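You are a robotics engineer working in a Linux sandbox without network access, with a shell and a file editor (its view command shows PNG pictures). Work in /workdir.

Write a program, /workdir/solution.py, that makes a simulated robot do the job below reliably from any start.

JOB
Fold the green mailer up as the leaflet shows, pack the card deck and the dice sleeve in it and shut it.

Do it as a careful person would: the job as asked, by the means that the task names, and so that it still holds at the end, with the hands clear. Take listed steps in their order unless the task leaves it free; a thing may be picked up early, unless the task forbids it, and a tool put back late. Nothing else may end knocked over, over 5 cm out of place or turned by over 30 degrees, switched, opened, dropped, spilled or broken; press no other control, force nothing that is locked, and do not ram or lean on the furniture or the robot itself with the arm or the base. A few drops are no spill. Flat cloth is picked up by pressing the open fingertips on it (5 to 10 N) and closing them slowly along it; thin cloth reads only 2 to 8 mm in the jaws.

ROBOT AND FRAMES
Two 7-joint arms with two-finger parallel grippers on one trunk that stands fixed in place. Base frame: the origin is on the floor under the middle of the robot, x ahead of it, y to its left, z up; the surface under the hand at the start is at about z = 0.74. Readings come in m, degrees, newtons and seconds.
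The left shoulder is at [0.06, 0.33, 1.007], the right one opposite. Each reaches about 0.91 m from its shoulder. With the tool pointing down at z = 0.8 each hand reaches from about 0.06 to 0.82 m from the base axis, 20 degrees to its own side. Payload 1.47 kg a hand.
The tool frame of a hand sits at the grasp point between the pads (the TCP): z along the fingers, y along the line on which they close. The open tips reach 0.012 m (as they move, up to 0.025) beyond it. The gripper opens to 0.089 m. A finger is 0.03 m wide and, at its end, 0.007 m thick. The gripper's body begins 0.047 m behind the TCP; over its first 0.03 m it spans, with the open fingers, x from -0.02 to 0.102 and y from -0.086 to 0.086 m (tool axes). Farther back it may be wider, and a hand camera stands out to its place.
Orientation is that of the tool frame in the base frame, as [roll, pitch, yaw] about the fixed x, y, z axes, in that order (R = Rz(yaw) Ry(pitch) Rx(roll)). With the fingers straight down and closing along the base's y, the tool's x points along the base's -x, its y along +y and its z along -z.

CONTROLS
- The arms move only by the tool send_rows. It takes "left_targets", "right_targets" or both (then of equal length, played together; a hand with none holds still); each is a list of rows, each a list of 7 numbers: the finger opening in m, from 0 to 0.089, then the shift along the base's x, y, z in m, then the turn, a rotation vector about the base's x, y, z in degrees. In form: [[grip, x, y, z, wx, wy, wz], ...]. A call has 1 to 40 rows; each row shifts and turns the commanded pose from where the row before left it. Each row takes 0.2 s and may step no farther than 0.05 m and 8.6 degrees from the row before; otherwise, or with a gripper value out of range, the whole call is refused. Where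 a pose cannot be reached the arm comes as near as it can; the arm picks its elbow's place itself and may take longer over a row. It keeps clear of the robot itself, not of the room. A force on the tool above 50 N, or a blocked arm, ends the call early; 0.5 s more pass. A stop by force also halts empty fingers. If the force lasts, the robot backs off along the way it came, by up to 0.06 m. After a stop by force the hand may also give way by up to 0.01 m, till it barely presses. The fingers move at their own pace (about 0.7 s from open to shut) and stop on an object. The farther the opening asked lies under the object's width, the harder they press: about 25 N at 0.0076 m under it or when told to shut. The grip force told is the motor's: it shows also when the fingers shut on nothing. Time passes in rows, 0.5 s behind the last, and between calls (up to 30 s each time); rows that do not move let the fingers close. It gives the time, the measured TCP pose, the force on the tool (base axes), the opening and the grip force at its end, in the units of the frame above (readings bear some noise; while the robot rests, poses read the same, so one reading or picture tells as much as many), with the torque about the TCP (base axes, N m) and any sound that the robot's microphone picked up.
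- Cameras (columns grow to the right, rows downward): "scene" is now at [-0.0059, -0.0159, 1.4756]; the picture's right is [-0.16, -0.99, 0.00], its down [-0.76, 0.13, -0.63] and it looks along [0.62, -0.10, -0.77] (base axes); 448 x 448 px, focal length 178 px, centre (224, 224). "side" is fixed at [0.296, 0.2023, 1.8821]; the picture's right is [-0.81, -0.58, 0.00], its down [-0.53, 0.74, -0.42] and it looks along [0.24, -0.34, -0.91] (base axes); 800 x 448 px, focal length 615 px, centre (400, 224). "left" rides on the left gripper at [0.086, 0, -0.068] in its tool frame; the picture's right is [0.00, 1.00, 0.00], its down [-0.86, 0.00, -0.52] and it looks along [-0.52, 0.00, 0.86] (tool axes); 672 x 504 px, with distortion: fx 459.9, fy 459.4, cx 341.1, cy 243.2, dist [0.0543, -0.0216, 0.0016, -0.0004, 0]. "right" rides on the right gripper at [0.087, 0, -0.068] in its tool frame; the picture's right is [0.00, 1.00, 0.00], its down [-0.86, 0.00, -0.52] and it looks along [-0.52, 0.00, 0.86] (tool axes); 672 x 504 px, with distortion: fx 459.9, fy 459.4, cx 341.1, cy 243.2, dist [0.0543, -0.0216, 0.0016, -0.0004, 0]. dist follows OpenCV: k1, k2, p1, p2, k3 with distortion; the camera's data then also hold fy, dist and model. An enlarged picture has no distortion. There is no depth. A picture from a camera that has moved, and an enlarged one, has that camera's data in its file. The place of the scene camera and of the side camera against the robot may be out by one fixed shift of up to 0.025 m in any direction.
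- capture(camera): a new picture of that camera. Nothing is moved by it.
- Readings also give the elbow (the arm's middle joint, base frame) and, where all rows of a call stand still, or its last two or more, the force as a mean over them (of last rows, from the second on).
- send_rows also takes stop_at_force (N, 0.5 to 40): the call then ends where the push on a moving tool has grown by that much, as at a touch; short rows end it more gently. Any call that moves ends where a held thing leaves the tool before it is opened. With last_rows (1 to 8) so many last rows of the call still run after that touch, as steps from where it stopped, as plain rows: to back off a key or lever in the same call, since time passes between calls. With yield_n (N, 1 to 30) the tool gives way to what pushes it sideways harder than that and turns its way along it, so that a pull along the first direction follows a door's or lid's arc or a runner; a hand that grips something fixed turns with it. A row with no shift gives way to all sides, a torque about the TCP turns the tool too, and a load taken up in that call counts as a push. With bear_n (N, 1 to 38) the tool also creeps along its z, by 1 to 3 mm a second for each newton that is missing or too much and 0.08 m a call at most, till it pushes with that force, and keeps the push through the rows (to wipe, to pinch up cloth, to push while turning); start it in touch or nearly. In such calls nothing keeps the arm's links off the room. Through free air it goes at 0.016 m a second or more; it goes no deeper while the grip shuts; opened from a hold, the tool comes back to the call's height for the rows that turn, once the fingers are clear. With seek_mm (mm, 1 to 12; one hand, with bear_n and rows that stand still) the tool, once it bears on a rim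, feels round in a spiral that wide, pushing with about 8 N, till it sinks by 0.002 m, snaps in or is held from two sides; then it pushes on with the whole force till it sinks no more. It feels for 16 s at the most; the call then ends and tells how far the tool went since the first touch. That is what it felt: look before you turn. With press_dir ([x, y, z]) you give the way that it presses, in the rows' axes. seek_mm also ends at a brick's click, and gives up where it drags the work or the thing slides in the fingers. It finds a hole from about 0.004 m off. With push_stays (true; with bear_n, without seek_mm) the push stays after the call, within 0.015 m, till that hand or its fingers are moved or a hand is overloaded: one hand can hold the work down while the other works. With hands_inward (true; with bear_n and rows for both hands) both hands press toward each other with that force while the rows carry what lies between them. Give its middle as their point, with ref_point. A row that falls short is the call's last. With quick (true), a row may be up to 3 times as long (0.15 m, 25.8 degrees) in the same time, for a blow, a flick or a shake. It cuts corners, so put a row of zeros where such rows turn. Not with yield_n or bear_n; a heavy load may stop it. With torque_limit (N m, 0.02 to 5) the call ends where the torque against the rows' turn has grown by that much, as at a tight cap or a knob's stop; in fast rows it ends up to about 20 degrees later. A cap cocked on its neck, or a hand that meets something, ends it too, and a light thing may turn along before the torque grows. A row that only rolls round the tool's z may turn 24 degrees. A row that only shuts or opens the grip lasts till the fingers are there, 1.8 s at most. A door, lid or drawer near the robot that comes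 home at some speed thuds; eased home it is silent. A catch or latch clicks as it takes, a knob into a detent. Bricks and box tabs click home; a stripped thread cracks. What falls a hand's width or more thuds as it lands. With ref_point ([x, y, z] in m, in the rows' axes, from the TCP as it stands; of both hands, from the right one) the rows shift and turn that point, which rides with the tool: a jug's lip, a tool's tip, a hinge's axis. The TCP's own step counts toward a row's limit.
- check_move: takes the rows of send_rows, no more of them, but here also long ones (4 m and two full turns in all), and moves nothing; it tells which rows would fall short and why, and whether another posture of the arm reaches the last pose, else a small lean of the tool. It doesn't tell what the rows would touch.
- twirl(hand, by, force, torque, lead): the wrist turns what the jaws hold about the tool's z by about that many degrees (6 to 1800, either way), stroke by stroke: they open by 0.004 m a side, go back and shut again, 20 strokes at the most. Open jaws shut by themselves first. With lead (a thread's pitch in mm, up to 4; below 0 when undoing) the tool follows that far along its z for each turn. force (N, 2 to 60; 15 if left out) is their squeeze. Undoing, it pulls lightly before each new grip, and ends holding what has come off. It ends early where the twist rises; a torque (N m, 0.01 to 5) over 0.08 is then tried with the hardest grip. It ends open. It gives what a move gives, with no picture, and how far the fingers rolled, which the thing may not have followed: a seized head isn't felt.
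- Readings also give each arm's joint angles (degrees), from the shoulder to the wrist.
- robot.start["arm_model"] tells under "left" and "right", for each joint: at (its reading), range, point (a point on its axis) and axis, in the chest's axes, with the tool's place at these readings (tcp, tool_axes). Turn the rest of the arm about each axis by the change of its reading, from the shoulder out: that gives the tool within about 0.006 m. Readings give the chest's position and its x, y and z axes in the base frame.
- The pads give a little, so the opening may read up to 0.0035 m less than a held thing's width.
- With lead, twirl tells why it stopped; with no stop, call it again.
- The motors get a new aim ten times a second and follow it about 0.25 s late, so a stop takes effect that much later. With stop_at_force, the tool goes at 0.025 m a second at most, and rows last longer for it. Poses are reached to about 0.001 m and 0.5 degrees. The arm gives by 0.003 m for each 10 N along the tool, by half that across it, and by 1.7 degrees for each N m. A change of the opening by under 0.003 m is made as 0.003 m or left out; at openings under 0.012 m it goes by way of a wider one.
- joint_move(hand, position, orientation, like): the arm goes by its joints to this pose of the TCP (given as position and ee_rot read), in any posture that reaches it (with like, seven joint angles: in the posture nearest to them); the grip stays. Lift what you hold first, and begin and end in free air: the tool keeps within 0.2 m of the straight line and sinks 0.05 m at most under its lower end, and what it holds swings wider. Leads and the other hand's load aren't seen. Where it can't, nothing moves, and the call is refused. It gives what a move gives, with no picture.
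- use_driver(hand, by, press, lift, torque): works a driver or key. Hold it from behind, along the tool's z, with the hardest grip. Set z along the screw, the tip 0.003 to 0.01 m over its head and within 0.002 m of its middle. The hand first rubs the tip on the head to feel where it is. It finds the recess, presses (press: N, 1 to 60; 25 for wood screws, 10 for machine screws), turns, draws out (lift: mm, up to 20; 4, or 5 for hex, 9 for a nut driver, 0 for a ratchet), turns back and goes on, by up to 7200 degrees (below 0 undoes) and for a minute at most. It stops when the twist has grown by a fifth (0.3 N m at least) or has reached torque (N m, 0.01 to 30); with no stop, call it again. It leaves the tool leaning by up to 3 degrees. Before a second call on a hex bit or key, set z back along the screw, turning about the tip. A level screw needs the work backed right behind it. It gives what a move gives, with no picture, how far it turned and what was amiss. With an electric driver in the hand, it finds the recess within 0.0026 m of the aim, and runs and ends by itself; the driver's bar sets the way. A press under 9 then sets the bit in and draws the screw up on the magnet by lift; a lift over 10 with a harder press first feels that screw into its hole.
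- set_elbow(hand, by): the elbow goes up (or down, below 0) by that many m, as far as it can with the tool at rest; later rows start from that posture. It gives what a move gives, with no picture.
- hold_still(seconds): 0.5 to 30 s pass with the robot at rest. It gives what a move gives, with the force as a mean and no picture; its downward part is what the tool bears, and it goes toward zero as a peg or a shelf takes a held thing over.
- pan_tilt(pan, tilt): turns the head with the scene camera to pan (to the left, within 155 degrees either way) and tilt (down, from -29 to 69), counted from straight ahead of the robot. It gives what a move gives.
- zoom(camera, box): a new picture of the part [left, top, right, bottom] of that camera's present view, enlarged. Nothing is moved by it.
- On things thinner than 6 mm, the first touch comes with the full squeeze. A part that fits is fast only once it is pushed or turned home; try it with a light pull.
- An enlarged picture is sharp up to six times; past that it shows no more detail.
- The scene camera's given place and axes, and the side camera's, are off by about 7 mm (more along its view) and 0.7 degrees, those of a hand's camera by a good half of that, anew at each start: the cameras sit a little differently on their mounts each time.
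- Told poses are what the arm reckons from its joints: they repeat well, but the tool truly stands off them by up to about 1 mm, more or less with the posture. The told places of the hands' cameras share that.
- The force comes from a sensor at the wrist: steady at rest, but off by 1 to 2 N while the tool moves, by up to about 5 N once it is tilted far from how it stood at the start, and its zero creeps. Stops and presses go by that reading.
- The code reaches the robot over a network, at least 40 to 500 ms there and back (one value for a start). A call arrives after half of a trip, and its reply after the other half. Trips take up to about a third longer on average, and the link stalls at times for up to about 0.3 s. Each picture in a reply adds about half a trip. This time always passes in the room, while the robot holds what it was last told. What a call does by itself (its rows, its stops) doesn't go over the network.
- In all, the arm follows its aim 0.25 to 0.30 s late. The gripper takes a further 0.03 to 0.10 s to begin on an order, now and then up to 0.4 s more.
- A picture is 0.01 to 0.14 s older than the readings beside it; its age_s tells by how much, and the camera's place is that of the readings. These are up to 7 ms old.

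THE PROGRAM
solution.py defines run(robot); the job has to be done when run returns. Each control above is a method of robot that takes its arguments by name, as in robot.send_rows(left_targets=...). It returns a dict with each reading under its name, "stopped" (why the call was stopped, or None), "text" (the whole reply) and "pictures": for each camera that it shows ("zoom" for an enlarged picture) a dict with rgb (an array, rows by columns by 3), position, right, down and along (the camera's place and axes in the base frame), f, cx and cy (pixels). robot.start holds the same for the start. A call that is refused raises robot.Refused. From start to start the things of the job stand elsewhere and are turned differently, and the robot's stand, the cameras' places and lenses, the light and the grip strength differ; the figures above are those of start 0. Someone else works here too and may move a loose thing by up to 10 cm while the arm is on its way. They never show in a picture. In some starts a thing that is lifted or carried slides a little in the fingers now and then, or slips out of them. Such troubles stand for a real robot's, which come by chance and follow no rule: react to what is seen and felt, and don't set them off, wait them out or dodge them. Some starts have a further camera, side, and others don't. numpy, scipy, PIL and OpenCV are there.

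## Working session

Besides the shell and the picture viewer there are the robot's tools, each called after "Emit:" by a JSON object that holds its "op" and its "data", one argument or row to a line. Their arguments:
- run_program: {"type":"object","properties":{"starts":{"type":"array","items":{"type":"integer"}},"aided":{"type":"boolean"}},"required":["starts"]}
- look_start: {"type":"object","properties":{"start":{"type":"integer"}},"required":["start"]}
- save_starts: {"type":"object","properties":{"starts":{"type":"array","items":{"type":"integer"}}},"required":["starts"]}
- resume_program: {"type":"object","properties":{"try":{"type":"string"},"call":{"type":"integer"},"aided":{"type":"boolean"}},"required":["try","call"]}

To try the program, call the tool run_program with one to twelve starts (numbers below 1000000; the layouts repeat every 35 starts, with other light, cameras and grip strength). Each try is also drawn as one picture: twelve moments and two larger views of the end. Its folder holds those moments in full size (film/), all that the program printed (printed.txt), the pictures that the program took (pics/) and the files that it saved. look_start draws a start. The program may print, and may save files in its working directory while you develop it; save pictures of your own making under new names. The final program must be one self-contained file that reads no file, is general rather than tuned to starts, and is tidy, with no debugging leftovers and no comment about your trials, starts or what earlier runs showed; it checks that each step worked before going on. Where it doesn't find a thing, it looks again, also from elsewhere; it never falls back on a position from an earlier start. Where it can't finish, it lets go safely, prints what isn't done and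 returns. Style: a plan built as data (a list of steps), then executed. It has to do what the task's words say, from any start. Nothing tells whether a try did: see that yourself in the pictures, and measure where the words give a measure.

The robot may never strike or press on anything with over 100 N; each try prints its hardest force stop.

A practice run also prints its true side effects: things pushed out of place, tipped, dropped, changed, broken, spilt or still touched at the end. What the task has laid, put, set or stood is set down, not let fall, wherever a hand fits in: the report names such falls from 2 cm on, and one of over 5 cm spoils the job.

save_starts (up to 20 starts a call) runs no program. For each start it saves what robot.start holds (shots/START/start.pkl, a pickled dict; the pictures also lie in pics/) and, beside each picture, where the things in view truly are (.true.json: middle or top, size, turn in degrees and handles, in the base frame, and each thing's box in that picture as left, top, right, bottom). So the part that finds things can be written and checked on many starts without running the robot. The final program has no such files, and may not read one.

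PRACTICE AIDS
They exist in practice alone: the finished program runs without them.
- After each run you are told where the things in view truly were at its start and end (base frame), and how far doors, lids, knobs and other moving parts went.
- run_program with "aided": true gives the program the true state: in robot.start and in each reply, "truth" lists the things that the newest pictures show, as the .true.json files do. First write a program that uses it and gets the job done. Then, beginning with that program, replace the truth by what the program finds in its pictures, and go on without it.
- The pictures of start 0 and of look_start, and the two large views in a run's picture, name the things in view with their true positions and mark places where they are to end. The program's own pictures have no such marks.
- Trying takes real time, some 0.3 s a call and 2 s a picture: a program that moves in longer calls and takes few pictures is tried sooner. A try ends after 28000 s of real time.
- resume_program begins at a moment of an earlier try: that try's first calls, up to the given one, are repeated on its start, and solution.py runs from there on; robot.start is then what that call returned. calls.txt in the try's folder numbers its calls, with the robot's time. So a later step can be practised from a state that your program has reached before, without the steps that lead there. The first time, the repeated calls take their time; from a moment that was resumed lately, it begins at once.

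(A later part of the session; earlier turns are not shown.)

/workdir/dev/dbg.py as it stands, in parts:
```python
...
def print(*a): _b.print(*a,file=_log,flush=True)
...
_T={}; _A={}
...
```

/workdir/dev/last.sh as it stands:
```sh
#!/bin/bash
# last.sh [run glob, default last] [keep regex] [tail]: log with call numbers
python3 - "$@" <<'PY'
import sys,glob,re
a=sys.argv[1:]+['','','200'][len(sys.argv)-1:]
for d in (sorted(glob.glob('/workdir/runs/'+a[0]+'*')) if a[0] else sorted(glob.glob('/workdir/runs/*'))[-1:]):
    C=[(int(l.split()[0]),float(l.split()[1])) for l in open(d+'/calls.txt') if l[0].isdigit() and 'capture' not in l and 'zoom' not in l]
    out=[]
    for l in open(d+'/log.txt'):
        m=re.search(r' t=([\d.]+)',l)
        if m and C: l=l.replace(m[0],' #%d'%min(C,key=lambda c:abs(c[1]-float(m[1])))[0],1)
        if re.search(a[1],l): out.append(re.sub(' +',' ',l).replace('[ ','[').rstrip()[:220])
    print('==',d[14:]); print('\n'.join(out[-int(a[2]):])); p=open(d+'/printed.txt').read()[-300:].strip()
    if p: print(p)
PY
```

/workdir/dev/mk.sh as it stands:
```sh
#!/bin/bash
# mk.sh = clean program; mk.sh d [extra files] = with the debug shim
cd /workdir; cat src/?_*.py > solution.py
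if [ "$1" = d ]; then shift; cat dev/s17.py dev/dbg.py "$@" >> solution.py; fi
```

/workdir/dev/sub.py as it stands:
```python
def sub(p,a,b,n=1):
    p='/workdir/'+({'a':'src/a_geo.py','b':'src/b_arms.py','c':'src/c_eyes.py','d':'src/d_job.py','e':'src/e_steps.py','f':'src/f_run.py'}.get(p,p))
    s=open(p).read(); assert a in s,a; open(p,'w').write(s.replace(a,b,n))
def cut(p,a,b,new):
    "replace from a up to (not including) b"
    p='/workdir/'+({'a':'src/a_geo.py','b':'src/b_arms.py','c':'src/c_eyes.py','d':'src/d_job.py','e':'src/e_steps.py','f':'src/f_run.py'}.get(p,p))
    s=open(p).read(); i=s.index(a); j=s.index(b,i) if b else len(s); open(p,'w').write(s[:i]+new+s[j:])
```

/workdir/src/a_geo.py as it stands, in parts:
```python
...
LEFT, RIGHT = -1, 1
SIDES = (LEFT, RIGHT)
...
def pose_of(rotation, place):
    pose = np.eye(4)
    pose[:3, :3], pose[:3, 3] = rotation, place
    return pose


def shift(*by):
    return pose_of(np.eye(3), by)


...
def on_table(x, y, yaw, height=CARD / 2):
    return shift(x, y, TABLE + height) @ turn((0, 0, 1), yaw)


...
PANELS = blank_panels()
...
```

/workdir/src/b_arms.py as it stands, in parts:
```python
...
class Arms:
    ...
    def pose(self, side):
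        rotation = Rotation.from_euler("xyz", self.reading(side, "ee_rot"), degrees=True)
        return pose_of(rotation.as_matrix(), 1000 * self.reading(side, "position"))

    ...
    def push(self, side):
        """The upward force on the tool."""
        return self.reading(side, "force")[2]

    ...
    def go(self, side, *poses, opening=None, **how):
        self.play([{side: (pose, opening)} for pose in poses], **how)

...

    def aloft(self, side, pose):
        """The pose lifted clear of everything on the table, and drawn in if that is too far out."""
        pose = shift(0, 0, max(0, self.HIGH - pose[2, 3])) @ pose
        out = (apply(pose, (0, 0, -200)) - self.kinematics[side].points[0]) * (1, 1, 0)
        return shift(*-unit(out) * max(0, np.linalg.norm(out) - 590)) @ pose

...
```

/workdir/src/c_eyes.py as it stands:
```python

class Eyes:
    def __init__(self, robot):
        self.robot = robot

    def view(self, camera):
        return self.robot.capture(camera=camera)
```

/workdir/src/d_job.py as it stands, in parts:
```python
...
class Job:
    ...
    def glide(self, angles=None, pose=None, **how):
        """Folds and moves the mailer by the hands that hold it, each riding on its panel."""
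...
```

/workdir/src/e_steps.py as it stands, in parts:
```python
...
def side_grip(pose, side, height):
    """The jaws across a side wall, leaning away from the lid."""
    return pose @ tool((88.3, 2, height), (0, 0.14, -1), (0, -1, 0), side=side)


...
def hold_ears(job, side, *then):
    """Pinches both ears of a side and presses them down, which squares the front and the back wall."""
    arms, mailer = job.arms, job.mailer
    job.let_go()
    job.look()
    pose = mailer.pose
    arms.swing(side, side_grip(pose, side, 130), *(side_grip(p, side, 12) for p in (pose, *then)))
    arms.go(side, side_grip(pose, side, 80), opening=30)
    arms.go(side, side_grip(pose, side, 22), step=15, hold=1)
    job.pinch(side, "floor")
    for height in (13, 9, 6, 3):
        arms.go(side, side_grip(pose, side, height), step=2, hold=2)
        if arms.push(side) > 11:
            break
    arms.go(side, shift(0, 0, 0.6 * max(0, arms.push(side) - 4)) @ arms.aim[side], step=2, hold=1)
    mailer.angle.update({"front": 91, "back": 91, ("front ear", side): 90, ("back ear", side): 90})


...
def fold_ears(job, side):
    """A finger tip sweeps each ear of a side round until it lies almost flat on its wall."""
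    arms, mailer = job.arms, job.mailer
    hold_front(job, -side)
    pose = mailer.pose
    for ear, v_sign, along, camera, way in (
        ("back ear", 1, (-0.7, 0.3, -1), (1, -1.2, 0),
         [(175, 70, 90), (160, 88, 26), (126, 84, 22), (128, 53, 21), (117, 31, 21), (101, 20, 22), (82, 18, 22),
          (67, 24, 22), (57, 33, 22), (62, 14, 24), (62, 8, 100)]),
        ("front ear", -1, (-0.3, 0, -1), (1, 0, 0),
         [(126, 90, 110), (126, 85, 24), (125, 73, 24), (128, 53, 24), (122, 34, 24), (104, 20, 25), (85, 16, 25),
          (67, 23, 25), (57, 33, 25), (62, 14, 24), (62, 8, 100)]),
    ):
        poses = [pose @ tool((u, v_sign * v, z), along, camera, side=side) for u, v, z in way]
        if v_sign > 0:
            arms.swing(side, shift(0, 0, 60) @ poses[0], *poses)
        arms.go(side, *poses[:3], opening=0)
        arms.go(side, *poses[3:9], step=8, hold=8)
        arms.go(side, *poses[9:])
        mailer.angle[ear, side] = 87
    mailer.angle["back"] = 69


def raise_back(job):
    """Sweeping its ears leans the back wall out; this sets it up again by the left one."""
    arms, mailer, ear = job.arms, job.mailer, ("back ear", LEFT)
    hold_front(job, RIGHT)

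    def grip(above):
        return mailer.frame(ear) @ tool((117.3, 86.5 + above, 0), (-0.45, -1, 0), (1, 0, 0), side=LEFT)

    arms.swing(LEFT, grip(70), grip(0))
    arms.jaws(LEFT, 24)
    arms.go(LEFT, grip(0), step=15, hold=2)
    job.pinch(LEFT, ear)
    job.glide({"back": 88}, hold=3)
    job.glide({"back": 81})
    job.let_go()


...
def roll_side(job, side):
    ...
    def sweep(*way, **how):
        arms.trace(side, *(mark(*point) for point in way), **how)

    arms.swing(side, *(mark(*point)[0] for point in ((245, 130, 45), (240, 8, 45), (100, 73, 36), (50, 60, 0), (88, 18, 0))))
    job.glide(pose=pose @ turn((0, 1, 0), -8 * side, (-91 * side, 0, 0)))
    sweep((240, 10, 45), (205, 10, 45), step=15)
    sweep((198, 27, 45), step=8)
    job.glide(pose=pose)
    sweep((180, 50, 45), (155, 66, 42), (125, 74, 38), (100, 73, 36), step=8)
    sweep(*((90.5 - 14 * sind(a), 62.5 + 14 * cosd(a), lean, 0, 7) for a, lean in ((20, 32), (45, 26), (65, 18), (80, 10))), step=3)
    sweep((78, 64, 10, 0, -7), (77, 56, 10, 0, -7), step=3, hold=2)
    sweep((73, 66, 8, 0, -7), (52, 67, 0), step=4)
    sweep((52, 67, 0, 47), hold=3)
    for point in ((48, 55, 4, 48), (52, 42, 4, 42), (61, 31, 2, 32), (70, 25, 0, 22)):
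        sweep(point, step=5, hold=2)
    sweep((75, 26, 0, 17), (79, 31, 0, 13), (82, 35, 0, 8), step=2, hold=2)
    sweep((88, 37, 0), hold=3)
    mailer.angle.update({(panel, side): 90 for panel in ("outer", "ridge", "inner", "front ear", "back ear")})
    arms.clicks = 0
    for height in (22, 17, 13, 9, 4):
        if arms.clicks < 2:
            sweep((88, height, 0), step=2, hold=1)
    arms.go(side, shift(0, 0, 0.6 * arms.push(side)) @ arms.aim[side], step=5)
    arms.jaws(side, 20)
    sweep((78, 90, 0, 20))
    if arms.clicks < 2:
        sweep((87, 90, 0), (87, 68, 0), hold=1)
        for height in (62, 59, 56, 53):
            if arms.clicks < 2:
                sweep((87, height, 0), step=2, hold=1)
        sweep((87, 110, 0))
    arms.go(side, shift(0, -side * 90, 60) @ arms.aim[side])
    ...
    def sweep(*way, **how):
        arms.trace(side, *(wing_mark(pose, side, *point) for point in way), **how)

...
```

```bash
cd /workdir; dev/last.sh "" "fold_|raise|roll|pack|lid|look|!!"
```

```text
== 039_start2
 !! margin -2 [20, 70, 0, 23, 0, 87, -126] reachable_grip:712<pick<clear_away:744
 !! margin -2 [20, 70, 0, 23, 0, 87, -126] reachable_grip:712<pick<clear_away:744
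 look drag_to_edge:496 [598. -132.] -119.0
 look drag_to_edge:496 [501. 7.] -96.0
 look drag_to_edge:496 [499. -1.] -91.0
 look drag_to_edge<fold_front:518 [499. -1.] -91.0
swing<fold_front:527 #79 |r e=0,0,0 F=0,0,0 g=88.8 dbox=0,0,0,0
fold_front:528 #80 |r e=1,0,1 F=0,0,1 g=88.8 dbox=0,0,0,0
fold_front:529 #81 |r e=1,0,7 F=-4,-2,13 g=89.2 dbox=1,0,0,0
 !! margin 7 [74, -27, -30, 129, -17, 55, -41] swing<fold_front:530
swing<fold_front:530 #83 |l e=0,0,1 F=0,0,0 g=88.8 dbox=1,0,0,0
fold_front:532 #84 |l e=0,0,0 F=0,0,0 g=80.0 dbox=1,0,0,0
fold_front:534 #85 |l e=0,0,0 F=-2,1,0 g=80.3 dbox=5,1,0,-1 fr=74
fold_front:536 #86 |l e=-1,1,1 F=-1,0,-1 g=40.4 dbox=5,1,0,-1 fr=63
fold_front:537 #87 |l e=0,0,0 F=0,0,0 g=24.4 dbox=5,1,0,-1 fr=56
pinch<fold_front:538 #88 |l e=1,-1,2 F=2,-1,2 g=2.0 dbox=2,1,0,0 fr=71
fold_front:539 #89 |r e=-1,0,0 F=0,0,0 g=88.8 dbox=1,1,0,0 fr=72
fold_front:540 #90 |r e=0,0,0 F=0,0,0 g=88.8 dbox=1,1,0,0 fr=72
glide<fold_front:541 #91 |l e=0,0,2 F=1,0,3 g=2.0 dbox=-2,1,0,0 fr=146 feL=-9 feR=-9
glide<fold_front:542 #92 |l e=0,1,2 F=0,2,5 g=2.0 dbox=1,1,0,0 fr=80
glide:374<carry<fold_front:543 #93 |l e=0,1,0 F=0,0,0 g=2.0 dbox=0,1,-3,0 fr=79
glide:374<carry<fold_front:543 #94 |l e=0,1,0 F=0,0,0 g=2.0 dbox=0,1,-3,0 fr=79
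glide:374<carry<fold_front:543 #95 |l e=0,0,2 F=0,0,3 g=2.0 dbox=1,0,0,0 fr=80
 look fold_back:550 [523. 0.] -90.0 fr=80
swing<fold_back:561 #100 |r e=0,1,1 F=0,0,0 g=88.8 dbox=0,0,0,0 fr=80
glide<fold_back:562 #101 |l e=0,0,2 F=0,-1,4 g=2.0 dbox=0,1,-1,0 fr=80 rL=6
fold_back:563 #102 |r e=1,1,1 F=0,0,0 g=60.1 dbox=0,1,-1,0 fr=80 rL=6
fold_back:564 #103 |r e=0,0,0 F=0,0,0 g=60.1 dbox=0,1,-1,0 fr=80 rL=6
fold_back:566 #104 |r e=0,0,0 F=0,0,0 g=24.1 dbox=0,1,3,0 beR=10 fr=83 rL=5
pinch<fold_back:567 #105 |r e=0,1,0 F=-1,2,0 g=2.0 dbox=0,1,1,0 beR=30 fr=81 rL=6
glide<fold_back:568 #106 |l e=0,0,2 F=1,-1,3 g=2.0 |r e=0,0,1 F=0,1,2 g=2.0 dbox=0,0,1,0 beR=35 fr=80 ba=19
let_go<fold_back:569 #107 |l e=0,0,1 F=0,0,0 g=27.9 dbox=0,0,1,0 beR=35 fr=80 ba=19
let_go<fold_back:569 #108 |l e=0,1,0 F=0,0,0 g=27.9 dbox=-1,0,1,0 beR=35 ba=19 fr=80
fold_back:570 #109 |l e=0,1,1 F=0,0,0 g=27.9 dbox=-1,0,1,0 beR=35 ba=19 fr=80
glide<fold_back:572 #110 |r e=0,0,0 F=0,0,1 g=2.0 dbox=-1,-1,0,0 ba=80 fr=80
glide<fold_back:572 #111 |r e=0,0,0 F=0,0,1 g=2.0 dbox=0,-1,0,1 beR=-14 ba=110 fr=80
glide<fold_back:572 #112 |r e=0,0,0 F=0,0,1 g=2.0 dbox=0,0,1,0 beR=-35 ba=145 fr=80
glide<fold_back:573 #113 |r e=-1,0,0 F=0,0,1 g=2.0 dbox=3,2,0,-2 ba=79 fr=80
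let_go<fold_back:574 #114 |r e=0,0,1 F=0,0,0 g=27.9 dbox=2,2,0,-3 beR=-10 ba=76 fr=80
let_go<fold_back:574 #115 |r e=0,0,1 F=0,0,0 g=27.9 dbox=2,2,0,-3 beR=-10 ba=76
 look hold_front<fold_ears:580 [525. 2.] -93.0 beR=-10 ba=76 fr=80
swing:324<hold_front<fold_ears:580 #125 |l e=0,0,-1 F=0,0,0 g=88.8 dbox=0,0,0,0 fr=80 ba=76
hold_front<fold_ears:580 #126 |l e=0,0,0 F=0,0,0 g=40.0 dbox=0,0,0,0 fr=80 ba=76
hold_front<fold_ears:580 #127 |l e=-1,1,0 F=0,0,-1 g=40.0 dbox=0,0,0,0 fr=80 ba=76 beR=-10
pinch:352<hold_front<fold_ears:580 #128 |l e=-1,0,0 F=0,0,0 g=2.0 dbox=0,0,0,0 fr=80 ba=76 beR=-10
glide:374<hold_front<fold_ears:580 #129 |l e=0,0,0 F=0,0,1 g=2.0 dbox=1,0,0,0 fr=86 ba=76 beR=-10
swing<fold_ears:592 #131 |r e=0,-1,0 F=0,0,0 g=88.8 dbox=1,0,0,0 fr=86 ba=76 beR=-10
fold_ears:593 #132 |r e=0,0,0 F=0,0,0 g=0.0 dbox=0,0,0,0 fr=86 ba=79
fold_ears:594 #133 |r e=1,0,0 F=-1,0,0 g=0.0 dbox=0,0,0,0 beR=155 fr=86 ba=65
fold_ears:595 #134 |r e=0,0,0 F=0,0,0 g=0.0 dbox=0,0,0,0 fr=86 beR=85 ba=65
fold_ears:593 #135 |r e=0,0,-1 F=0,0,0 g=0.0 dbox=0,0,0,0 fr=86 beR=85 ba=65
fold_ears:594 #136 |r e=0,0,-1 F=1,0,0 g=0.0 dbox=0,0,0,0 feR=166 fr=86 beR=85 ba=65
fold_ears:595 #137 |r e=0,-1,0 F=0,0,0 g=0.0 dbox=0,0,0,0 fr=86 beR=85 ba=65
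let_go:358<hold_front<fold_ears:580 #138 |l e=0,0,0 F=0,0,0 g=27.9 dbox=0,0,0,0 fr=81 beR=85 ba=65
let_go:360<hold_front<fold_ears:580 #139 |l e=0,0,0 F=0,0,0 g=27.9 dbox=0,0,0,0 beR=85 fr=81 ba=65
 look hold_front<fold_ears:580 [525. 2.] -93.0 beR=85 feR=91 ba=65 fr=81
swing:324<hold_front<fold_ears:580 #149 |r e=0,0,0 F=0,0,0 g=88.8 dbox=0,0,0,0 fr=81 beR=85 ba=65
hold_front<fold_ears:580 #150 |r e=0,0,0 F=0,0,0 g=40.0 dbox=0,0,0,0 fr=81 beR=85 ba=65
hold_front<fold_ears:580 #151 |r e=0,0,-1 F=0,0,0 g=40.0 dbox=0,0,0,0 fr=81 beR=85 ba=65
pinch:352<hold_front<fold_ears:580 #152 |r e=0,0,0 F=0,0,0 g=2.0 dbox=-1,0,0,0 fr=81 beR=85 ba=65
glide:374<hold_front<fold_ears:580 #153 |r e=0,-1,0 F=0,0,1 g=2.0 dbox=-1,-1,0,0 fr=86 beR=85 ba=65
swing<fold_ears:592 #155 |l e=0,0,0 F=0,0,0 g=88.8 dbox=-1,0,0,0 fr=86 beR=85 ba=65
fold_ears:593 #156 |l e=0,0,0 F=1,1,0 g=0.0 dbox=-1,-1,0,0 beL=7 fr=86 beR=85 ba=69
fold_ears:594 #157 |l e=0,0,0 F=0,0,0 g=0.0 dbox=-1,0,0,0 beL=155 fr=86 ba=65 beR=85
fold_ears:595 #158 |l e=0,0,0 F=0,1,0 g=0.0 dbox=-1,0,0,0 fr=86 beL=85 beR=85 ba=65
fold_ears:593 #159 |l e=0,0,-1 F=1,0,0 g=0.0 dbox=-1,0,0,0 fr=86 beR=85 beL=85 ba=65
fold_ears:594 #160 |l e=0,0,-1 F=1,1,0 g=0.0 dbox=-1,0,0,0 feL=164 fr=86 beL=85 beR=85 ba=65
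fold_ears:595 #161 |l e=0,0,-1 F=0,0,0 g=0.0 dbox=-1,0,0,0 fr=86 beL=85 beR=85 ba=65
swing<raise_back:608 #164 |l e=0,0,0 F=0,1,0 g=0.0 dbox=-1,0,0,0 fr=86 beL=85 beR=85 ba=65
raise_back:609 #165 |l e=0,0,0 F=0,0,0 g=24.1 dbox=-1,0,0,0 fr=86 beL=85 beR=85 ba=65
raise_back:610 #166 |l e=0,0,0 F=0,0,0 g=24.1 dbox=-1,0,0,0 beL=85 fr=86 ba=65 beR=85
pinch<raise_back:611 #167 |l e=0,0,0 F=0,1,0 g=2.0 dbox=-1,0,0,0 beL=87 fr=86 ba=65 beR=85
glide<raise_back:612 #168 |r e=0,0,0 F=1,0,0 g=2.0 |l e=0,0,0 F=0,0,0 g=2.0 dbox=-1,0,0,0 beL=87 fr=86 beR=85 ba=84
glide<raise_back:613 #169 |r e=0,0,0 F=0,0,0 g=2.0 |l e=0,0,0 F=0,1,0 g=2.0 dbox=-1,0,0,0 beL=87 fr=86 ba=76 beR=85
let_go<raise_back:614 #170 |r e=0,0,0 F=0,0,0 g=27.9 dbox=-1,0,0,0 beL=87 fr=81 ba=76 beR=85
let_go<raise_back:614 #171 |r e=0,0,0 F=0,0,0 g=27.9 dbox=0,0,0,0 beL=87 ba=76 fr=81 beR=85
let_go<raise_back:614 #172 |l e=0,0,0 F=0,1,0 g=27.9 dbox=-1,0,0,0 beL=86 ba=76 fr=81 beR=85
let_go<raise_back:614 #173 |l e=0,1,0 F=0,1,0 g=27.9 dbox=-1,0,0,0 beL=86 fr=81 beR=85 ba=76
 look hold_ears<roll_side:624 [524. 2.] -93.0 beR=85 feR=91 ba=76 fr=81 beL=86 feL=90
swing:324<hold_ears<roll_side:624 #183 |l e=0,0,0 F=0,1,0 g=88.8 dbox=0,0,0,0 beL=86 fr=81 ba=76
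hold_ears<roll_side:624 #184 |l e=0,-1,0 F=0,1,0 g=29.6 dbox=0,0,0,0 beL=86 fr=81 ba=76 beR=85
hold_ears<roll_side:624 #185 |l e=-1,0,0 F=0,0,0 g=29.6 dbox=0,0,0,0 beL=86 fr=81 ba=76 beR=85
pinch:352<hold_ears<roll_side:624 #186 |l e=-1,0,0 F=0,0,0 g=2.0 dbox=0,-1,0,0 fr=81 ba=76 beR=85
hold_ears<roll_side:624 #187 |l e=1,-3,8 F=-6,2,16 g=2.3 dbox=1,-1,0,0 fr=81 ba=76 beR=85
hold_ears<roll_side:624 #188 |l e=0,-1,1 F=0,0,2 g=2.0 dbox=0,-1,0,0 fr=82 ba=76 beR=85
glide:374<carry<roll_side:625 #189 |l e=0,0,0 F=0,1,0 g=2.0 dbox=0,0,-2,0 fr=82 ba=76 beR=85
glide:374<carry<roll_side:625 #190 |l e=0,1,0 F=0,1,0 g=2.0 dbox=0,1,-2,0 fr=82 ba=76 beR=85
glide:374<carry<roll_side:625 #191 |l e=0,0,1 F=-1,1,2 g=2.0 dbox=0,0,0,0 fr=81 ba=76 beR=85
 look roll_side:626 [510. -70.] -68.0 beR=85 feR=91 ba=76 fr=82 beL=90 feL=90
swing<roll_side:636 #195 |r e=0,-1,0 F=0,0,0 g=88.8 dbox=0,0,0,0 fr=82 ba=76
glide<roll_side:637 #196 |l e=0,0,1 F=-1,0,3 g=2.0 dbox=0,-1,-0,0 oL=8 fr=82 ba=76
roll_side:638 #197 |r e=-1,0,0 F=0,0,0 g=0.0 dbox=0,-1,-0,0 oL=8 fr=82 ba=76
roll_side:639 #198 |r e=0,0,1 F=0,0,0 g=0.0 dbox=0,-1,-0,0 iR=3 oL=8 rR=3 oR=6 fr=82 ba=76
glide<roll_side:640 #199 |l e=0,0,1 F=0,1,4 g=2.0 dbox=0,-1,1,0 iR=7 rR=8 oR=17 fr=82 ba=76 beR=85
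roll_side:641 #200 |r e=0,0,1 F=0,0,0 g=0.0 dbox=0,0,0,0 iR=3 rR=3 oR=87 fr=82
roll_side:642 #201 |r e=0,0,1 F=0,-2,2 g=0.0 dbox=0,1,0,0 iR=6 rR=9 oR=102 feR=149 beR=133 fr=82
roll_side:643 #202 |r e=1,-2,4 F=2,-3,5 g=0.0 dbox=-1,2,0,0 rR=9 iR=4 oR=111 beR=154 feR=172 fr=80 ba=76
roll_side:644 #203 |r e=0,-1,2 F=1,-3,2 g=0.0 dbox=-1,3,0,-1 iR=10 rR=27 feL=93 beL=93 oR=114 feR=172 beR=157 fr=80
roll_side:645 #204 |r e=0,0,2 F=1,0,2 g=46.8 dbox=-1,3,0,-1 rR=36 feL=93 beL=93 iR=10 oR=112 beR=153 feR=171 fr=80 ba=75
roll_side:647 #205 |r e=0,1,3 F=-2,0,6 g=47.6 dbox=-1,3,0,-1 rR=67 feL=93 beL=93 oR=112 iR=12 beR=153 feR=170 fr=80 ba=75
roll_side:647 #206 |r e=1,8,8 F=-3,8,14 g=45.6 dbox=2,-3,0,0 rR=56 iR=34 oR=112 beR=153 feR=170 fr=80 ba=75
roll_side:647 #207 |r e=0,12,15 F=-12,11,29 g=41.6 dbox=4,-7,0,1 rR=52 iR=42 feL=83 beL=84 oR=112 beR=152 feR=172 fr=79 ba=75
roll_side:647 #208 |r e=0,14,19 F=-13,14,35 g=43.6 dbox=6,-9,0,1 rR=52 iR=43 feL=80 beL=81 oR=111 beR=151 feR=172 fr=79 ba=75
roll_side:648 #209 |r e=3,7,10 F=-1,9,16 g=43.2 dbox=11,-19,0,0 rR=51 iR=44 feL=66 oR=110 beL=69 beR=149 feR=168 fr=79 ba=74
roll_side:649 #210 |r e=2,8,10 F=-1,9,15 g=41.6 dbox=11,-19,0,0 rR=52 iR=44 feL=66 oR=109 beL=69 beR=147 feR=165 fr=79 ba=73
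roll_side:654 #211 |r e=5,-7,5 F=0,-1,0 g=30.4 dbox=4,-12,0,-2 rR=54 oR=97 iR=45 feL=73 beR=109 feR=122 beL=71 fr=79 ba=66 !! stopped in row 9 (right hand): the held thing left the tool; the commanded pose is now the mea
stopped"], self.reply["stopped"])
    ~~~~~~~^^^^^^^^^^^^^^^^^^^^^^^^^^^^^^^^^^^^^^^^^^^^^^^^^^^^^^^^^^^
  File "solution.py", line 27, in require
    raise Trouble(otherwise)
<run_path>.Trouble: stopped in row 9 (right hand): the held thing left the tool; the commanded pose is now the measured one
```

```bash
cd /workdir && ls runs | tail -18 | tr '\n' ' '; for r in 024 025 029 032; do echo == $r; grep -vE "^ *$" runs/${r}*/log.txt | cut -c1-170 | head -${N:-14}; done
```

```text
023_start17 024_start17 025_start17 026_start17 027_start17 028_start17 029_start17 030_start17 031_start17 032_start17 033_start17 034_start17 035_start17 036_start17 036_start2 037_start2 038_start2 039_start2 == 024
  truth [505.   8.] -103.0 front=86 back=81 fearl=92 bearl=85 wingl=1 fearr=90 bearr=85
  truth [505.   8.] -103.0 front=81 back=80 fearl=92 bearl=85 wingl=1 fearr=90 bearr=85
on      t=262.3 |l e=[-1  0  0] F=[ 0.5 -0.4  0.5] g=30.0 box=505,8,741 y-103 t0 fearl=92 bearl=85 front=81 back=80 fearr=90 bearr=85
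pinch   t=263.9 |l e=[0 0 0] F=[ 0.4 -0.3  0.7] g=1.9 box=505,8,741 y-103 t0 fearl=90 bearl=90 front=80 back=80 fearr=90 bearr=85
z19     t=265.6 |l e=[0 1 3] F=[ 0.  -2.3  6.1] g=1.9 box=506,8,741 y-103 t0 fearl=90 bearl=90 front=80 back=80 fearr=90 bearr=85
z16     t=267.2 |l e=[1 1 7] F=[-0.4 -3.7 10.9] g=1.9 box=507,7,741 y-103 t0 fearl=91 bearl=91 front=80 back=80 fearr=90 bearr=85
z13     t=268.8 |l e=[1 2 8] F=[-0.4 -3.8 13.1] g=1.9 box=507,7,741 y-103 t0 fearl=91 bearl=91 front=82 back=81 fearr=90 bearr=85
z10     t=270.5 |l e=[0 2 8] F=[-0.3 -2.5 11.4] g=1.9 box=508,7,741 y-103 t0 fearl=90 bearl=90 front=86 back=84 fearr=90 bearr=85
ease    t=272.1 |l e=[0 2 5] F=[0.1 0.1 6.2] g=1.9 box=508,7,741 y-103 t0 fearl=90 bearl=90 front=86 back=84 fearr=90 bearr=85
  truth [508.   7.] -103.0 front=86 back=84 fearl=90 bearl=90 wingl=1 fearr=90 bearr=85
== 025
  truth [508.   7.] -103.0 front=86 back=84 fearl=90 bearl=90 wingl=1 fearr=90 bearr=85
down    t=274.0 |l e=[0 1 6] F=[-2.  -8.2 23.7] g=1.9 box=508,7,741 y-103 t0 fearl=90 bearl=90 front=92 back=92 fearr=90
ease    t=275.4 |l e=[0 0 0] F=[-0.4 -2.9 12.3] g=1.9 box=508,7,741 y-103 t0 fearl=90 bearl=90 front=92 back=92 fearr=90
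  truth [508.   7.] -103.0 front=92 back=92 fearl=90 bearl=90 outerl=2 wingl=1 fearr=90 bearr=85
roll    t=279.1 |l e=[-1 -1 -5] F=[1.3 0.5 3.1] g=1.9 box=507,8,751 y-103 t6 fearl=90 bearl=90 outerl=6 front=92 back=92
scoop   t=282.3 |r e=[ 1 -1 -1] F=[ 0.2  0.1 -0.6] g=0.0 box=507,9,751 y-103 t7 fearl=90 bearl=90 outerl=7 front=92 back=92
unroll  t=285.2 |l e=[0 0 0] F=[-1.2 -4.2 13.2] g=1.9 box=507,8,741 y-103 t0 fearl=90 bearl=90 innerr=10 topr=11 outerr=13 front=92 back=92 bearr=86
up      t=289.4 |r e=[ 0 -1 -1] F=[ 0.8  0.4 -0.5] g=0.0 box=507,8,741 y-103 t0 innerr=6 fearl=90 bearl=90 topr=7 outerr=84 bearr=89 fearr=90 front=92
in0     t=291.8 |r e=[1 0 0] F=[ 2.   0.8 -0.3] g=46.7 box=507,8,742 y-103 t0 fearl=90 bearl=90 innerr=15 topr=16 wingr=-4 outerr=90 bearr=90 fearr=90 front=92
a60     t=294.0 |r e=[ 1 -1  0] F=[ 1.8 -0.1  0.5] g=47.5 box=507,8,741 y-103 t0 topr=38 innerr=25 fearl=90 bearl=90 outerr=90 wingr=-4 bearr=90 fearr=90 front=92
a90     t=295.6 |r e=[1 0 0] F=[ 0.3 -0.1  0.3] g=47.1 box=508,8,741 y-103 t0 topr=50 innerr=45 fearl=90 bearl=90 outerr=90 bearr=90 fearr=90 front=92
a110    t=297.1 |r e=[1 0 0] F=[ 0.3 -1.   1.1] g=43.3 box=508,8,741 y-103 t0 topr=48 innerr=66 fearl=90 bearl=90 outerr=90 bearr=90 fearr=90 back=91 front=92
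  !! a135  rightan: row 2 (row 2: joint 7 at its end (1 is at the shoulder); short by 0.003 m and 5.0 degrees)
a135    t=298.3 |r e=[0 0 0] F=[2.3 1.  0.5] g=33.1 box=508,8,741 y-103 t0 topr=45 innerr=89 fearl=90 bearl=90 outerr=90 fearr=90 bearr=90 front=92 back=91
== 029
  truth [511. -69.] -67.0 front=91 back=91 fearl=90 bearl=90 fearr=90 bearr=90 outerr=90 topr=73 innerr=107 wingr=-1
dn      t=323.1 |r e=[0 0 4] F=[ 1.6 -8.3 14.9] g=6.5 box=511,-69,741 y-66 t0 topr=73 innerr=107 outerr=90 fearl=90 bearl=90 fearr=90 front=91 back=91
dn      t=324.7 |r e=[0 1 8] F=[ 1.4 -9.9 22.3] g=6.5 box=512,-69,741 y-66 t0 topr=73 innerr=107 outerr=90 fearl=90 bearl=90 fearr=90 front=91 back=91
dn      t=326.3 |r e=[ 0  1 10] F=[  1.2 -12.1  27.4] g=6.5 box=512,-69,741 y-66 t0 innerr=106 topr=74 outerr=90 fearl=90 bearl=90 fearr=90 front=91 back=91
dn      t=327.9 |r e=[ 0  2 12] F=[  1.2 -10.1  28.2] g=6.5 box=512,-69,741 y-66 t0 innerr=104 outerr=90 topr=76 fearl=90 bearl=90 fearr=90 front=91 back=91
dn      t=329.5 |r e=[ 0  4 12] F=[ 1.7 -9.6 28.7] g=6.5 box=512,-69,741 y-66 t0 innerr=102 outerr=90 topr=79 fearl=90 bearl=90 fearr=90 back=91 front=91
open    t=333.6 |r e=[0 0 0] F=[ 0.2 -0.5 -0.3] g=19.8 box=512,-69,741 y-66 t0 innerr=100 outerr=90 topr=80 fearl=90 bearl=90 fearr=90 back=91 front=91
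off     t=335.2 |r e=[-3  0 -4] F=[0.4 0.1 0.1] g=19.8 box=512,-69,741 y-66 t0 fearl=90 bearl=90 topr=80 front=91 innerr=100 back=91 outerr=90
  truth [512. -69.] -66.0 front=91 back=91 lid=-1 fearl=90 bearl=90 fearr=90 bearr=90 outerr=90 topr=80 innerr=100 wingr=-1
== 032
  truth [512. -69.] -67.0 front=91 back=91 lid=-1 fearl=90 bearl=90 wingl=1 fearr=90 bearr=90 outerr=90 topr=91 innerr=89 wingr=-1
  jm right [ -0. -17.   0. 120.   0.  77.  45.] margin 61
carry   t=357.6 |l e=[ 0 -1  0] F=[-1.4 -4.  12.3] g=1.9 [34,22,-4,127,-6,25,-146] box=507,0,741 y-91 t0 fearl=91 bearl=91 front=91 back=91 innerr=89 fearr=90 topr=91 out
  jm left [  0. -17.   0. 120.  -0.  77.  45.] margin 61
  truth [506.   0.] -91.0 front=91 back=91 lid=-1 fearl=90 bearl=85 wingl=1 fearr=90 bearr=90 outerr=90 topr=91 innerr=89 wingr=-1
  jm right [  30.   -1.    0.  106.   -4.   68. -147.] margin 28
side    t=380.9 |r e=[0 0 0] F=[ 0.3  0.  -0.1] g=6.8 [29,18,0,127,-8,29,-143] box=507,1,741 y-91 t0 topr=91 innerr=89 outerr=90 fearr=90 front=91 back=91 fearl=90 bearl=
carry   t=385.9 |r e=[0 0 0] F=[0.2 0.4 0.6] g=6.5 [41,22,-1,119,-11,35,-110] box=511,71,741 y-112 t0 topr=91 innerr=89 outerr=90 fearr=90 front=91 back=91 fearl=90 bearl
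  jm left [ 14.  33. -45.  74.  58. 111. 136.] margin 18
roll    t=391.7 |r e=[0 0 0] F=[ 0.1  0.4 -0.2] g=6.5 [37,18,1,128,-7,23,-114] box=510,70,754 y-112 t8 topr=91 innerr=89 outerr=90 fearr=90 front=91 back=91
scoop   t=394.9 |l e=[-1  0  0] F=[-1.  -0.4 -0.7] g=0.0 [18,48,-36,96,67,84,114] box=510,70,754 y-112 t8 topr=91 innerr=89 outerr=90 fearr=90 front=91 back=91 bearl=85
unroll  t=397.7 |r e=[1 0 0] F=[0.9 0.5 0. ] g=6.5 [40,22,-1,119,-12,36,-110] box=511,70,742 y-112 t1 topr=91 innerr=89 outerr=90 innerl=8 fearr=90 topl=8 outerl=16 front
up      t=401.8 |l e=[-1  0  1] F=[-1.5 -0.3 -0.5] g=0.0 [40,28,-40,114,61,68,125] box=510,70,741 y-112 t0 topr=91 innerl=3 innerr=89 outerr=90 topl=3 fearr=90 outerl=87 
r80     t=404.8 |l e=[-1  1  4] F=[-2.9 -1.   5.1] g=0.0 [62,22,-47,122,42,42,145] box=510,68,741 y-112 t0 topr=91 topl=71 innerr=89 outerr=90 innerl=6 fearr=90 outerl=90
```

```bash
cd /workdir && dev/py - <<'E'
from sub import *
sub('e','''    for height in (13, 9, 6, 3):
        arms.go(side, side_grip(pose, side, height), step=2, hold=2)
        if arms.push(side) > 11:
            break
    arms.go(side, shift(0, 0, 0.6 * max(0, arms.push(side) - 4)) @ arms.aim[side], step=2, hold=1)
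''','''    for height in (10, 4, 0, -3, -6, -9, -12):
        arms.go(side, side_grip(pose, side, height), step=2, hold=2)
        if arms.pose(side)[2, 3] < side_grip(pose, side, 9)[2, 3] or arms.push(side) > 30:
            break
    arms.relieve(side, 4)
''')
sub('e','''    arms.go(side, shift(0, 0, 0.6 * arms.push(side)) @ arms.aim[side], step=5)
''','''    arms.relieve(side)
''')
sub('b','''    def aloft(self, side, pose):''','''    def relieve(self, side, keep=0):
        """Takes the strain off an arm that presses down, all but `keep` newtons."""
        place = self.pose(side)[:3, 3] - (0, 0, 0.6 * keep)
        self.go(side, pose_of(self.aim[side][:3, :3], place), step=3, hold=1)

    def aloft(self, side, pose):''')
sub('e','''    job.glide({"back": 88}, hold=3)
    job.glide({"back": 81})
''','''    job.glide({"back": 90}, hold=3)
    mailer.angle.update({"front": 81, "back": 81})
''')
sub('e','mailer.angle["back"] = 69','mailer.angle["back"] = 67')
E
cat >> dev/dbg.py <<'E'
# ---- step dumps / resume
import base64 as _64
_RES=None
class _Count:
    def __init__(s,r): s._r=r; s.start=r.start; s.Refused=r.Refused
    def __getattr__(s,n):
        f=getattr(s._r,n)
        def g(**k): _N[0]+=1; return f(**k)
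        return g
def _state(job):
    return dict(job={k:v for k,v in job.__dict__.items() if k not in('arms','eyes','mailer','deck','dice','holds')},holds=dict(job.holds),things={k:dict(pose=getattr(job,k).pose,angle=dict(getattr(job,k).angle)) for k in('mailer','deck','dice')},
        aim=job.arms.aim,grip=job.arms.grip,eyes={k:v for k,v in job.eyes.__dict__.items() if k!='robot'},A=_A,T=_T,call=_N[0],start={k:job.arms.robot.start[k] for k in('arm_model','chest axes','chest position')})
_plan0=plan
def plan(job):
    steps=_plan0(job); first=0
    if _RES:
        first,st=_RES; job.__dict__.update(st['job']); job.holds=st['holds']; job.eyes.__dict__.update(st['eyes']); _A.update(st['A']); _T.update(st['T']); _N[0]=st['call']
        for k,v in st['things'].items(): getattr(job,k).__dict__.update(v)
        if st['aim']: job.arms.aim=st['aim']
        job.arms.grip=st['grip']
    def wrapped(i,f):
        def attempt(job,*a):
            print(f'STEP {i} {f.__name__} call={_N[0]}')
            if not hasattr(type(job.arms.robot),'fake') and not any(isinstance(v,Item) for v in job.holds.values()): _p.dump(_state(job),open(f'state{i:02d}_{_N[0]}.pkl','wb'))
            return f(job,*a)
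        return attempt
    return [(s[0],wrapped(i,s[1]),*s[2:]) for i,s in enumerate(steps)][first:]
_run0=run
def run(robot):
    if _RES: robot.start.update(_RES[1]['start'])
    _run0(robot if hasattr(type(robot),'fake') else _Count(robot))
E
cat > dev/res.sh <<'E'
#!/bin/bash
# res.sh RUN STEP [extra]: debug build that resumes at that step; prints the call
cd /workdir; f=$(ls runs/$1*/state$(printf %02d $2)_*.pkl | sort -t_ -k3 -n | head -1)
echo "_RES=($2,_p.loads(_64.b64decode('$(base64 -w0 $f)')))" > /tmp/res.py; dev/mk.sh d /tmp/res.py $3; echo $f
E
chmod +x dev/res.sh
cat > /tmp/res.py <<'E'
_RES=(9,dict(job=dict(edge=422),holds={RIGHT:'front'},eyes={},A={'front':86,'back':65},T={'card deck':dict(centre=[.552,.4,.749],yaw=124),'dice sleeve':dict(centre=[.735,-.438,.751],yaw=-151)},call=161,aim=None,grip={-1:0,1:0},start=_S17,
 things=dict(mailer=dict(pose=on_table(524,2,-93),angle={**dict.fromkeys(PANELS,0.),'front':86,'back':67,**{(e,s):87 for e in('front ear','back ear') for s in SIDES}}))))
E
dev/mk.sh d /tmp/res.py; sed -n 158,166p runs/039_start2/calls.txt | cut -c1-100
```

```text
158 353.6 s send_rows
159 357.2 s send_rows
160 363.2 s send_rows
161 365.0 s send_rows
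162 366.9 s send_rows
163 373.1 s joint_move
164 375.3 s send_rows
165 377.0 s send_rows
166 379.4 s send_rows
```

Emit:
{"op": "resume_program", "data": {
  "try": "039_start2",
  "call": 161,
  "aided": true
}}

```text
start 2: the program crashed; ended at 477 s after 50 calls; force stops 0; side effects: mo box left front ear is still touched; mo box left back ear is still touched; mo box right inner is still touched; picture: runs/040_start2/film.png
truly, at the start (base frame, m): green mailer middle [0.598, -0.132, 0.741], turned -119.0 degrees; card deck middle [0.743, 0.091, 0.751], turned 124.0 degrees; green mailer inside top [0.601, -0.134, 0.742], turned -119.0 degrees; dice sleeve middle [0.735, -0.438, 0.751], turned -151.0 degrees
truly, at the end (base frame, m): green mailer middle [0.517, -0.075, 0.741], turned -67.0 degrees; card deck middle [0.552, 0.4, 0.749], turned 124.0 degrees; green mailer inside top [0.52, -0.074, 0.742], turned -67.0 degrees; dice sleeve middle [0.735, -0.438, 0.751], turned -151.0 degrees; green mailer right inner wall middle [0.544, -0.14, 0.795], turned to 103.4 degrees (shut 90.0, open 0.0); green mailer left front ear middle [0.455, -0.005, 0.77], turned to 88.7 degrees (shut 90.0, open 0.0); green mailer left back ear middle [0.509, 0.018, 0.77], turned to 88.9 degrees (shut 90.0, open 0.0); green mailer right wall top middle [0.555, -0.166, 0.805], turned to 17.7 degrees (shut 90.0, open 0.0); green mailer left outer wall middle [0.469, 0.037, 0.741], turned to 0.7 degrees (shut 90.0, open 0.0); green mailer right outer wall middle [0.554, -0.163, 0.772], turned to 81.9 degrees (shut 90.0, open 0.0); green mailer right back ear middle [0.578, -0.145, 0.77], turned to 89.2 degrees (shut 90.0, open 0.0); green mailer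 right front ear middle [0.524, -0.168, 0.77], turned to 89.3 degrees (shut 90.0, open 0.0); green mailer left wall top middle [0.456, 0.068, 0.742], turned to 1.1 degrees (shut 90.0, open 0.0); green mailer right lid wing middle [0.606, -0.152, 0.856], turned to -1.3 degrees (shut 90.0, open 0.0); green mailer lid middle [0.565, -0.055, 0.855], turned to -1.2 degrees (shut 90.0, open 0.0); green mailer back wall middle [0.565, -0.055, 0.772], turned to 91.2 degrees (shut 90.0, open 0.0)
truly, parts that move: green mailer right inner wall turns from 90 (shut) to 0 (open) degrees: 0 at the start, 0 to 109.9 on the way, 103.4 at the end; green mailer right wall top turns from 90 (shut) to 0 (open) degrees: 0 at the start, 0 to 94.8 on the way, 17.7 at the end; green mailer right outer wall turns from 90 (shut) to 0 (open) degrees: -0 at the start, -0.2 to 90.4 on the way, 81.9 at the end; green mailer right back ear turns from 90 (shut) to 0 (open) degrees: 0 at the start, -34.7 to 153.2 on the way, 89.2 at the end; green mailer right front ear turns from 90 (shut) to 0 (open) degrees: -0 at the start, -9.2 to 164.8 on the way, 89.3 at the end; green mailer right lid wing turns from 90 (shut) to 0 (open) degrees: 0 at the start, -2.5 to 0.3 on the way, -1.3 at the end; green mailer back wall turns from 90 (shut) to 0 (open) degrees: 0 at the start, -1.4 to 145.3 on the way, 91.2 at the end; green mailer front wall turns from 90 (shut) to 0 (open) degrees: -0 at the start, -0 to 145.6 on the way, 91.5 at the end
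Traceback (most recent call last):
  File "solution.py", line 1047, in run
    _run0(robot if hasattr(type(robot),'fake') else _Count(robot))
    ~~~~~^^^^^^^^^^^^^^^^^^^^^^^^^^^^^^^^^^^^^^^^^^^^^^^^^^^^^^^^^
  File "solution.py", line 935, in run
    action(job, *arguments)
    ~~~~~~^^^^^^^^^^^^^^^^^
  File "solution.py", line 1041, in attempt
    return f(job,*a)
  File "solution.py", line 652, in roll_side
    sweep(point, step=5, hold=2)
    ~~~~~^^^^^^^^^^^^^^^^^^^^^^^
  File "solution.py", line 639, in sweep
    arms.trace(side, *(mark(*point) for point in way), **how)
    ~~~~~~~~~~^^^^^^^^^^^^^^^^^^^^^^^^^^^^^^^^^^^^^^^^^^^^^^^
  File "solution.py", line 293, in trace
    self.play([{side: mark} for mark in marks], **how)
    ~~~~~~~~~^^^^^^^^^^^^^^^^^^^^^^^^^^^^^^^^^^^^^^^^^
  File "solution.py", line 966, in _play
    try: _play0(self,frames,**k)
         ~~~~~~^^^^^^^^^^^^^^^^^
  File "solution.py", line 284, in play
    require(touch or not self.reply["stopped"], self.reply["stopped"])
    ~~~~~~~^^^^^^^^^^^^^^^^^^^^^^^^^^^^^^^^^^^^^^^^^^^^^^^^^^^^^^^^^^^
  File "solution.py", line 27, in require
    raise Trouble(otherwise)
<run_path>.Trouble: stopped in row 4 (right hand): the held thing left the tool; the commanded pose is now the measured one
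```

```bash
cd /workdir; dev/last.sh "" "" | grep -vE "^swing|let_go" | cut -c1-170
```

```text
== 040_start2
STEP 9 raise_back call=161
raise_back:614 #165 |l e=0,0,0 F=0,0,0 g=24.1 dbox=0,1,0,0 fr=86 beL=85 beR=85 ba=64
raise_back:615 #166 |l e=0,0,-1 F=0,0,0 g=24.1 dbox=0,1,0,0 beL=85 fr=86 ba=64 beR=85
pinch<raise_back:616 #167 |l e=0,0,0 F=1,1,0 g=2.0 dbox=0,0,0,0 beL=87 fr=86 ba=64 beR=85
glide<raise_back:617 #168 |r e=0,0,0 F=0,-1,0 g=2.0 |l e=0,0,0 F=0,2,0 g=2.0 dbox=0,0,0,0 beL=87 fr=86 beR=85 ba=87
STEP 10 roll_side call=172
 look hold_ears<roll_side:629 [524. 2.] -93.0 fr=81 ba=77 feR=91 beR=85 feL=90 beL=85
hold_ears<roll_side:629 #183 |l e=0,0,-1 F=0,0,0 g=29.6 dbox=0,0,0,0 beL=85 fr=81 ba=77 beR=85
hold_ears<roll_side:629 #184 |l e=0,0,0 F=0,1,0 g=29.6 dbox=0,0,0,0 beL=85 fr=81 ba=77 beR=85
pinch:357<hold_ears<roll_side:629 #185 |l e=0,0,0 F=0,1,0 g=2.0 dbox=0,-1,0,0 fr=81 ba=77 beR=85
hold_ears<roll_side:629 #186 |l e=1,-2,8 F=-4,2,16 g=2.0 dbox=1,-1,0,0 fr=85 ba=80 beR=85
hold_ears<roll_side:629 #187 |l e=2,-1,8 F=-3,3,15 g=2.0 dbox=1,-1,0,0 ba=87 beR=85
hold_ears<roll_side:629 #188 |l e=2,-1,12 F=-7,6,24 g=2.0 dbox=1,-1,0,0 ba=87 beR=85
hold_ears<roll_side:629 #189 |l e=2,-2,14 F=-8,6,26 g=2.0 dbox=2,-2,0,0 beR=85
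hold_ears<roll_side:629 #190 |l e=2,-2,14 F=-8,5,26 g=2.0 dbox=2,-2,0,0 beR=85
relieve:306<hold_ears<roll_side:629 #191 |l e=1,0,2 F=0,1,4 g=2.0 dbox=2,-2,0,0 beR=85
glide:379<carry<roll_side:630 #192 |l e=0,0,-1 F=0,1,0 g=2.0 dbox=2,-2,-3,0 beR=84
glide:379<carry<roll_side:630 #193 |l e=0,0,0 F=0,0,0 g=2.0 dbox=2,-1,-3,0 beR=84
glide:379<carry<roll_side:630 #194 |l e=0,-1,2 F=-1,0,3 g=2.0 dbox=2,-2,0,0 beR=84
 look roll_side:631 [512. -72.] -68.0 fr=92 ba=92 feR=91 beR=84 feL=90 beL=90
glide<roll_side:642 #199 |l e=0,-1,2 F=0,0,4 g=2.0 dbox=0,-1,-0,0 oL=8
roll_side:643 #200 |r e=0,0,1 F=0,0,0 g=0.0 dbox=0,-1,-0,0 oL=8
roll_side:644 #201 |r e=0,0,1 F=0,-1,0 g=0.0 dbox=0,-1,1,0 iR=6 oL=8 rR=6 oR=3
glide<roll_side:645 #202 |l e=1,-1,3 F=0,1,6 g=2.0 dbox=1,0,1,0 iR=11 rR=12 oR=13 beR=85
roll_side:646 #203 |r e=0,0,1 F=0,-1,0 g=0.0 dbox=1,0,0,0 iR=3 rR=4 oR=87
roll_side:647 #204 |r e=2,-1,5 F=0,-3,7 g=0.0 dbox=1,1,0,0 rR=66 iR=8
roll_side:648 #205 |r e=0,1,2 F=0,0,2 g=0.0 dbox=0,1,0,0 rR=95 iR=27
roll_side:649 #206 |r e=0,0,2 F=0,0,0 g=0.0 dbox=0,1,0,0 iR=18 rR=73
roll_side:650 #207 |r e=0,0,1 F=0,0,0 g=46.8 dbox=0,1,0,0 iR=21 rR=83 oR=74
roll_side:652 #208 |r e=4,-5,11 F=-5,-7,20 g=50.1 dbox=1,1,0,0 iR=16 oR=74
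roll_side:652 #209 |r e=4,4,12 F=-1,3,17 g=45.2 dbox=1,1,0,0 iR=95 rR=24 oR=79
roll_side:652 #210 |r e=2,13,16 F=-7,13,24 g=37.2 dbox=3,-4,0,1 iR=110 feL=87 beL=87 rR=10 oR=81
roll_side:652 #211 |r e=2,16,24 F=-3,-1,9 g=24.8 dbox=5,-3,0,1 iR=103 rR=18 oR=82 !! stopped in row 4 (right hand): the held thing left the tool; the commanded pose is no
stopped"], self.reply["stopped"])
    ~~~~~~~^^^^^^^^^^^^^^^^^^^^^^^^^^^^^^^^^^^^^^^^^^^^^^^^^^^^^^^^^^^
  File "solution.py", line 27, in require
    raise Trouble(otherwise)
<run_path>.Trouble: stopped in row 4 (right hand): the held thing left the tool; the commanded pose is now the measured one
```

```bash
cd /workdir && dev/py - <<'E'
from sub import *
sub('e','''    sweep((73, 66, 8, 0, -7), (52, 67, 0), step=4)
    sweep((52, 67, 0, 47), hold=3)
    for point in ((48, 55, 4, 48), (52, 42, 4, 42), (61, 31, 2, 32), (70, 25, 0, 22)):
''','''    sweep((73, 66, 8, 0, -7), (58, 74, 0), step=4)
    sweep(*((58, 74, 0, opening) for opening in range(13, 54, 5)), hold=2)
    for point in ((54, 66, 10, 51), (50, 59, 8, 47), (52, 42, 4, 42), (61, 31, 2, 32), (70, 25, 0, 22)):
''')
sub('e','''    for height in (10, 4, 0, -3, -6, -9, -12):
        arms.go(side, side_grip(pose, side, height), step=2, hold=2)
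        if arms.pose(side)[2, 3] < side_grip(pose, side, 9)[2, 3] or arms.push(side) > 30:''','''    for height in (10, 4, 0, -3, -6, -9):
        arms.go(side, side_grip(pose, side, height), step=2, hold=2)
        if arms.pose(side)[2, 3] < side_grip(pose, side, 10)[2, 3] or arms.push(side) > 30:''')
E
dev/res.sh 040 10; head -3 runs/040_start2/calls.txt
```

```text
runs/040_start2/state10_172.pkl
1 1.4 s pan_tilt
2 2.8 s send_rows
3 5.1 s joint_move
```

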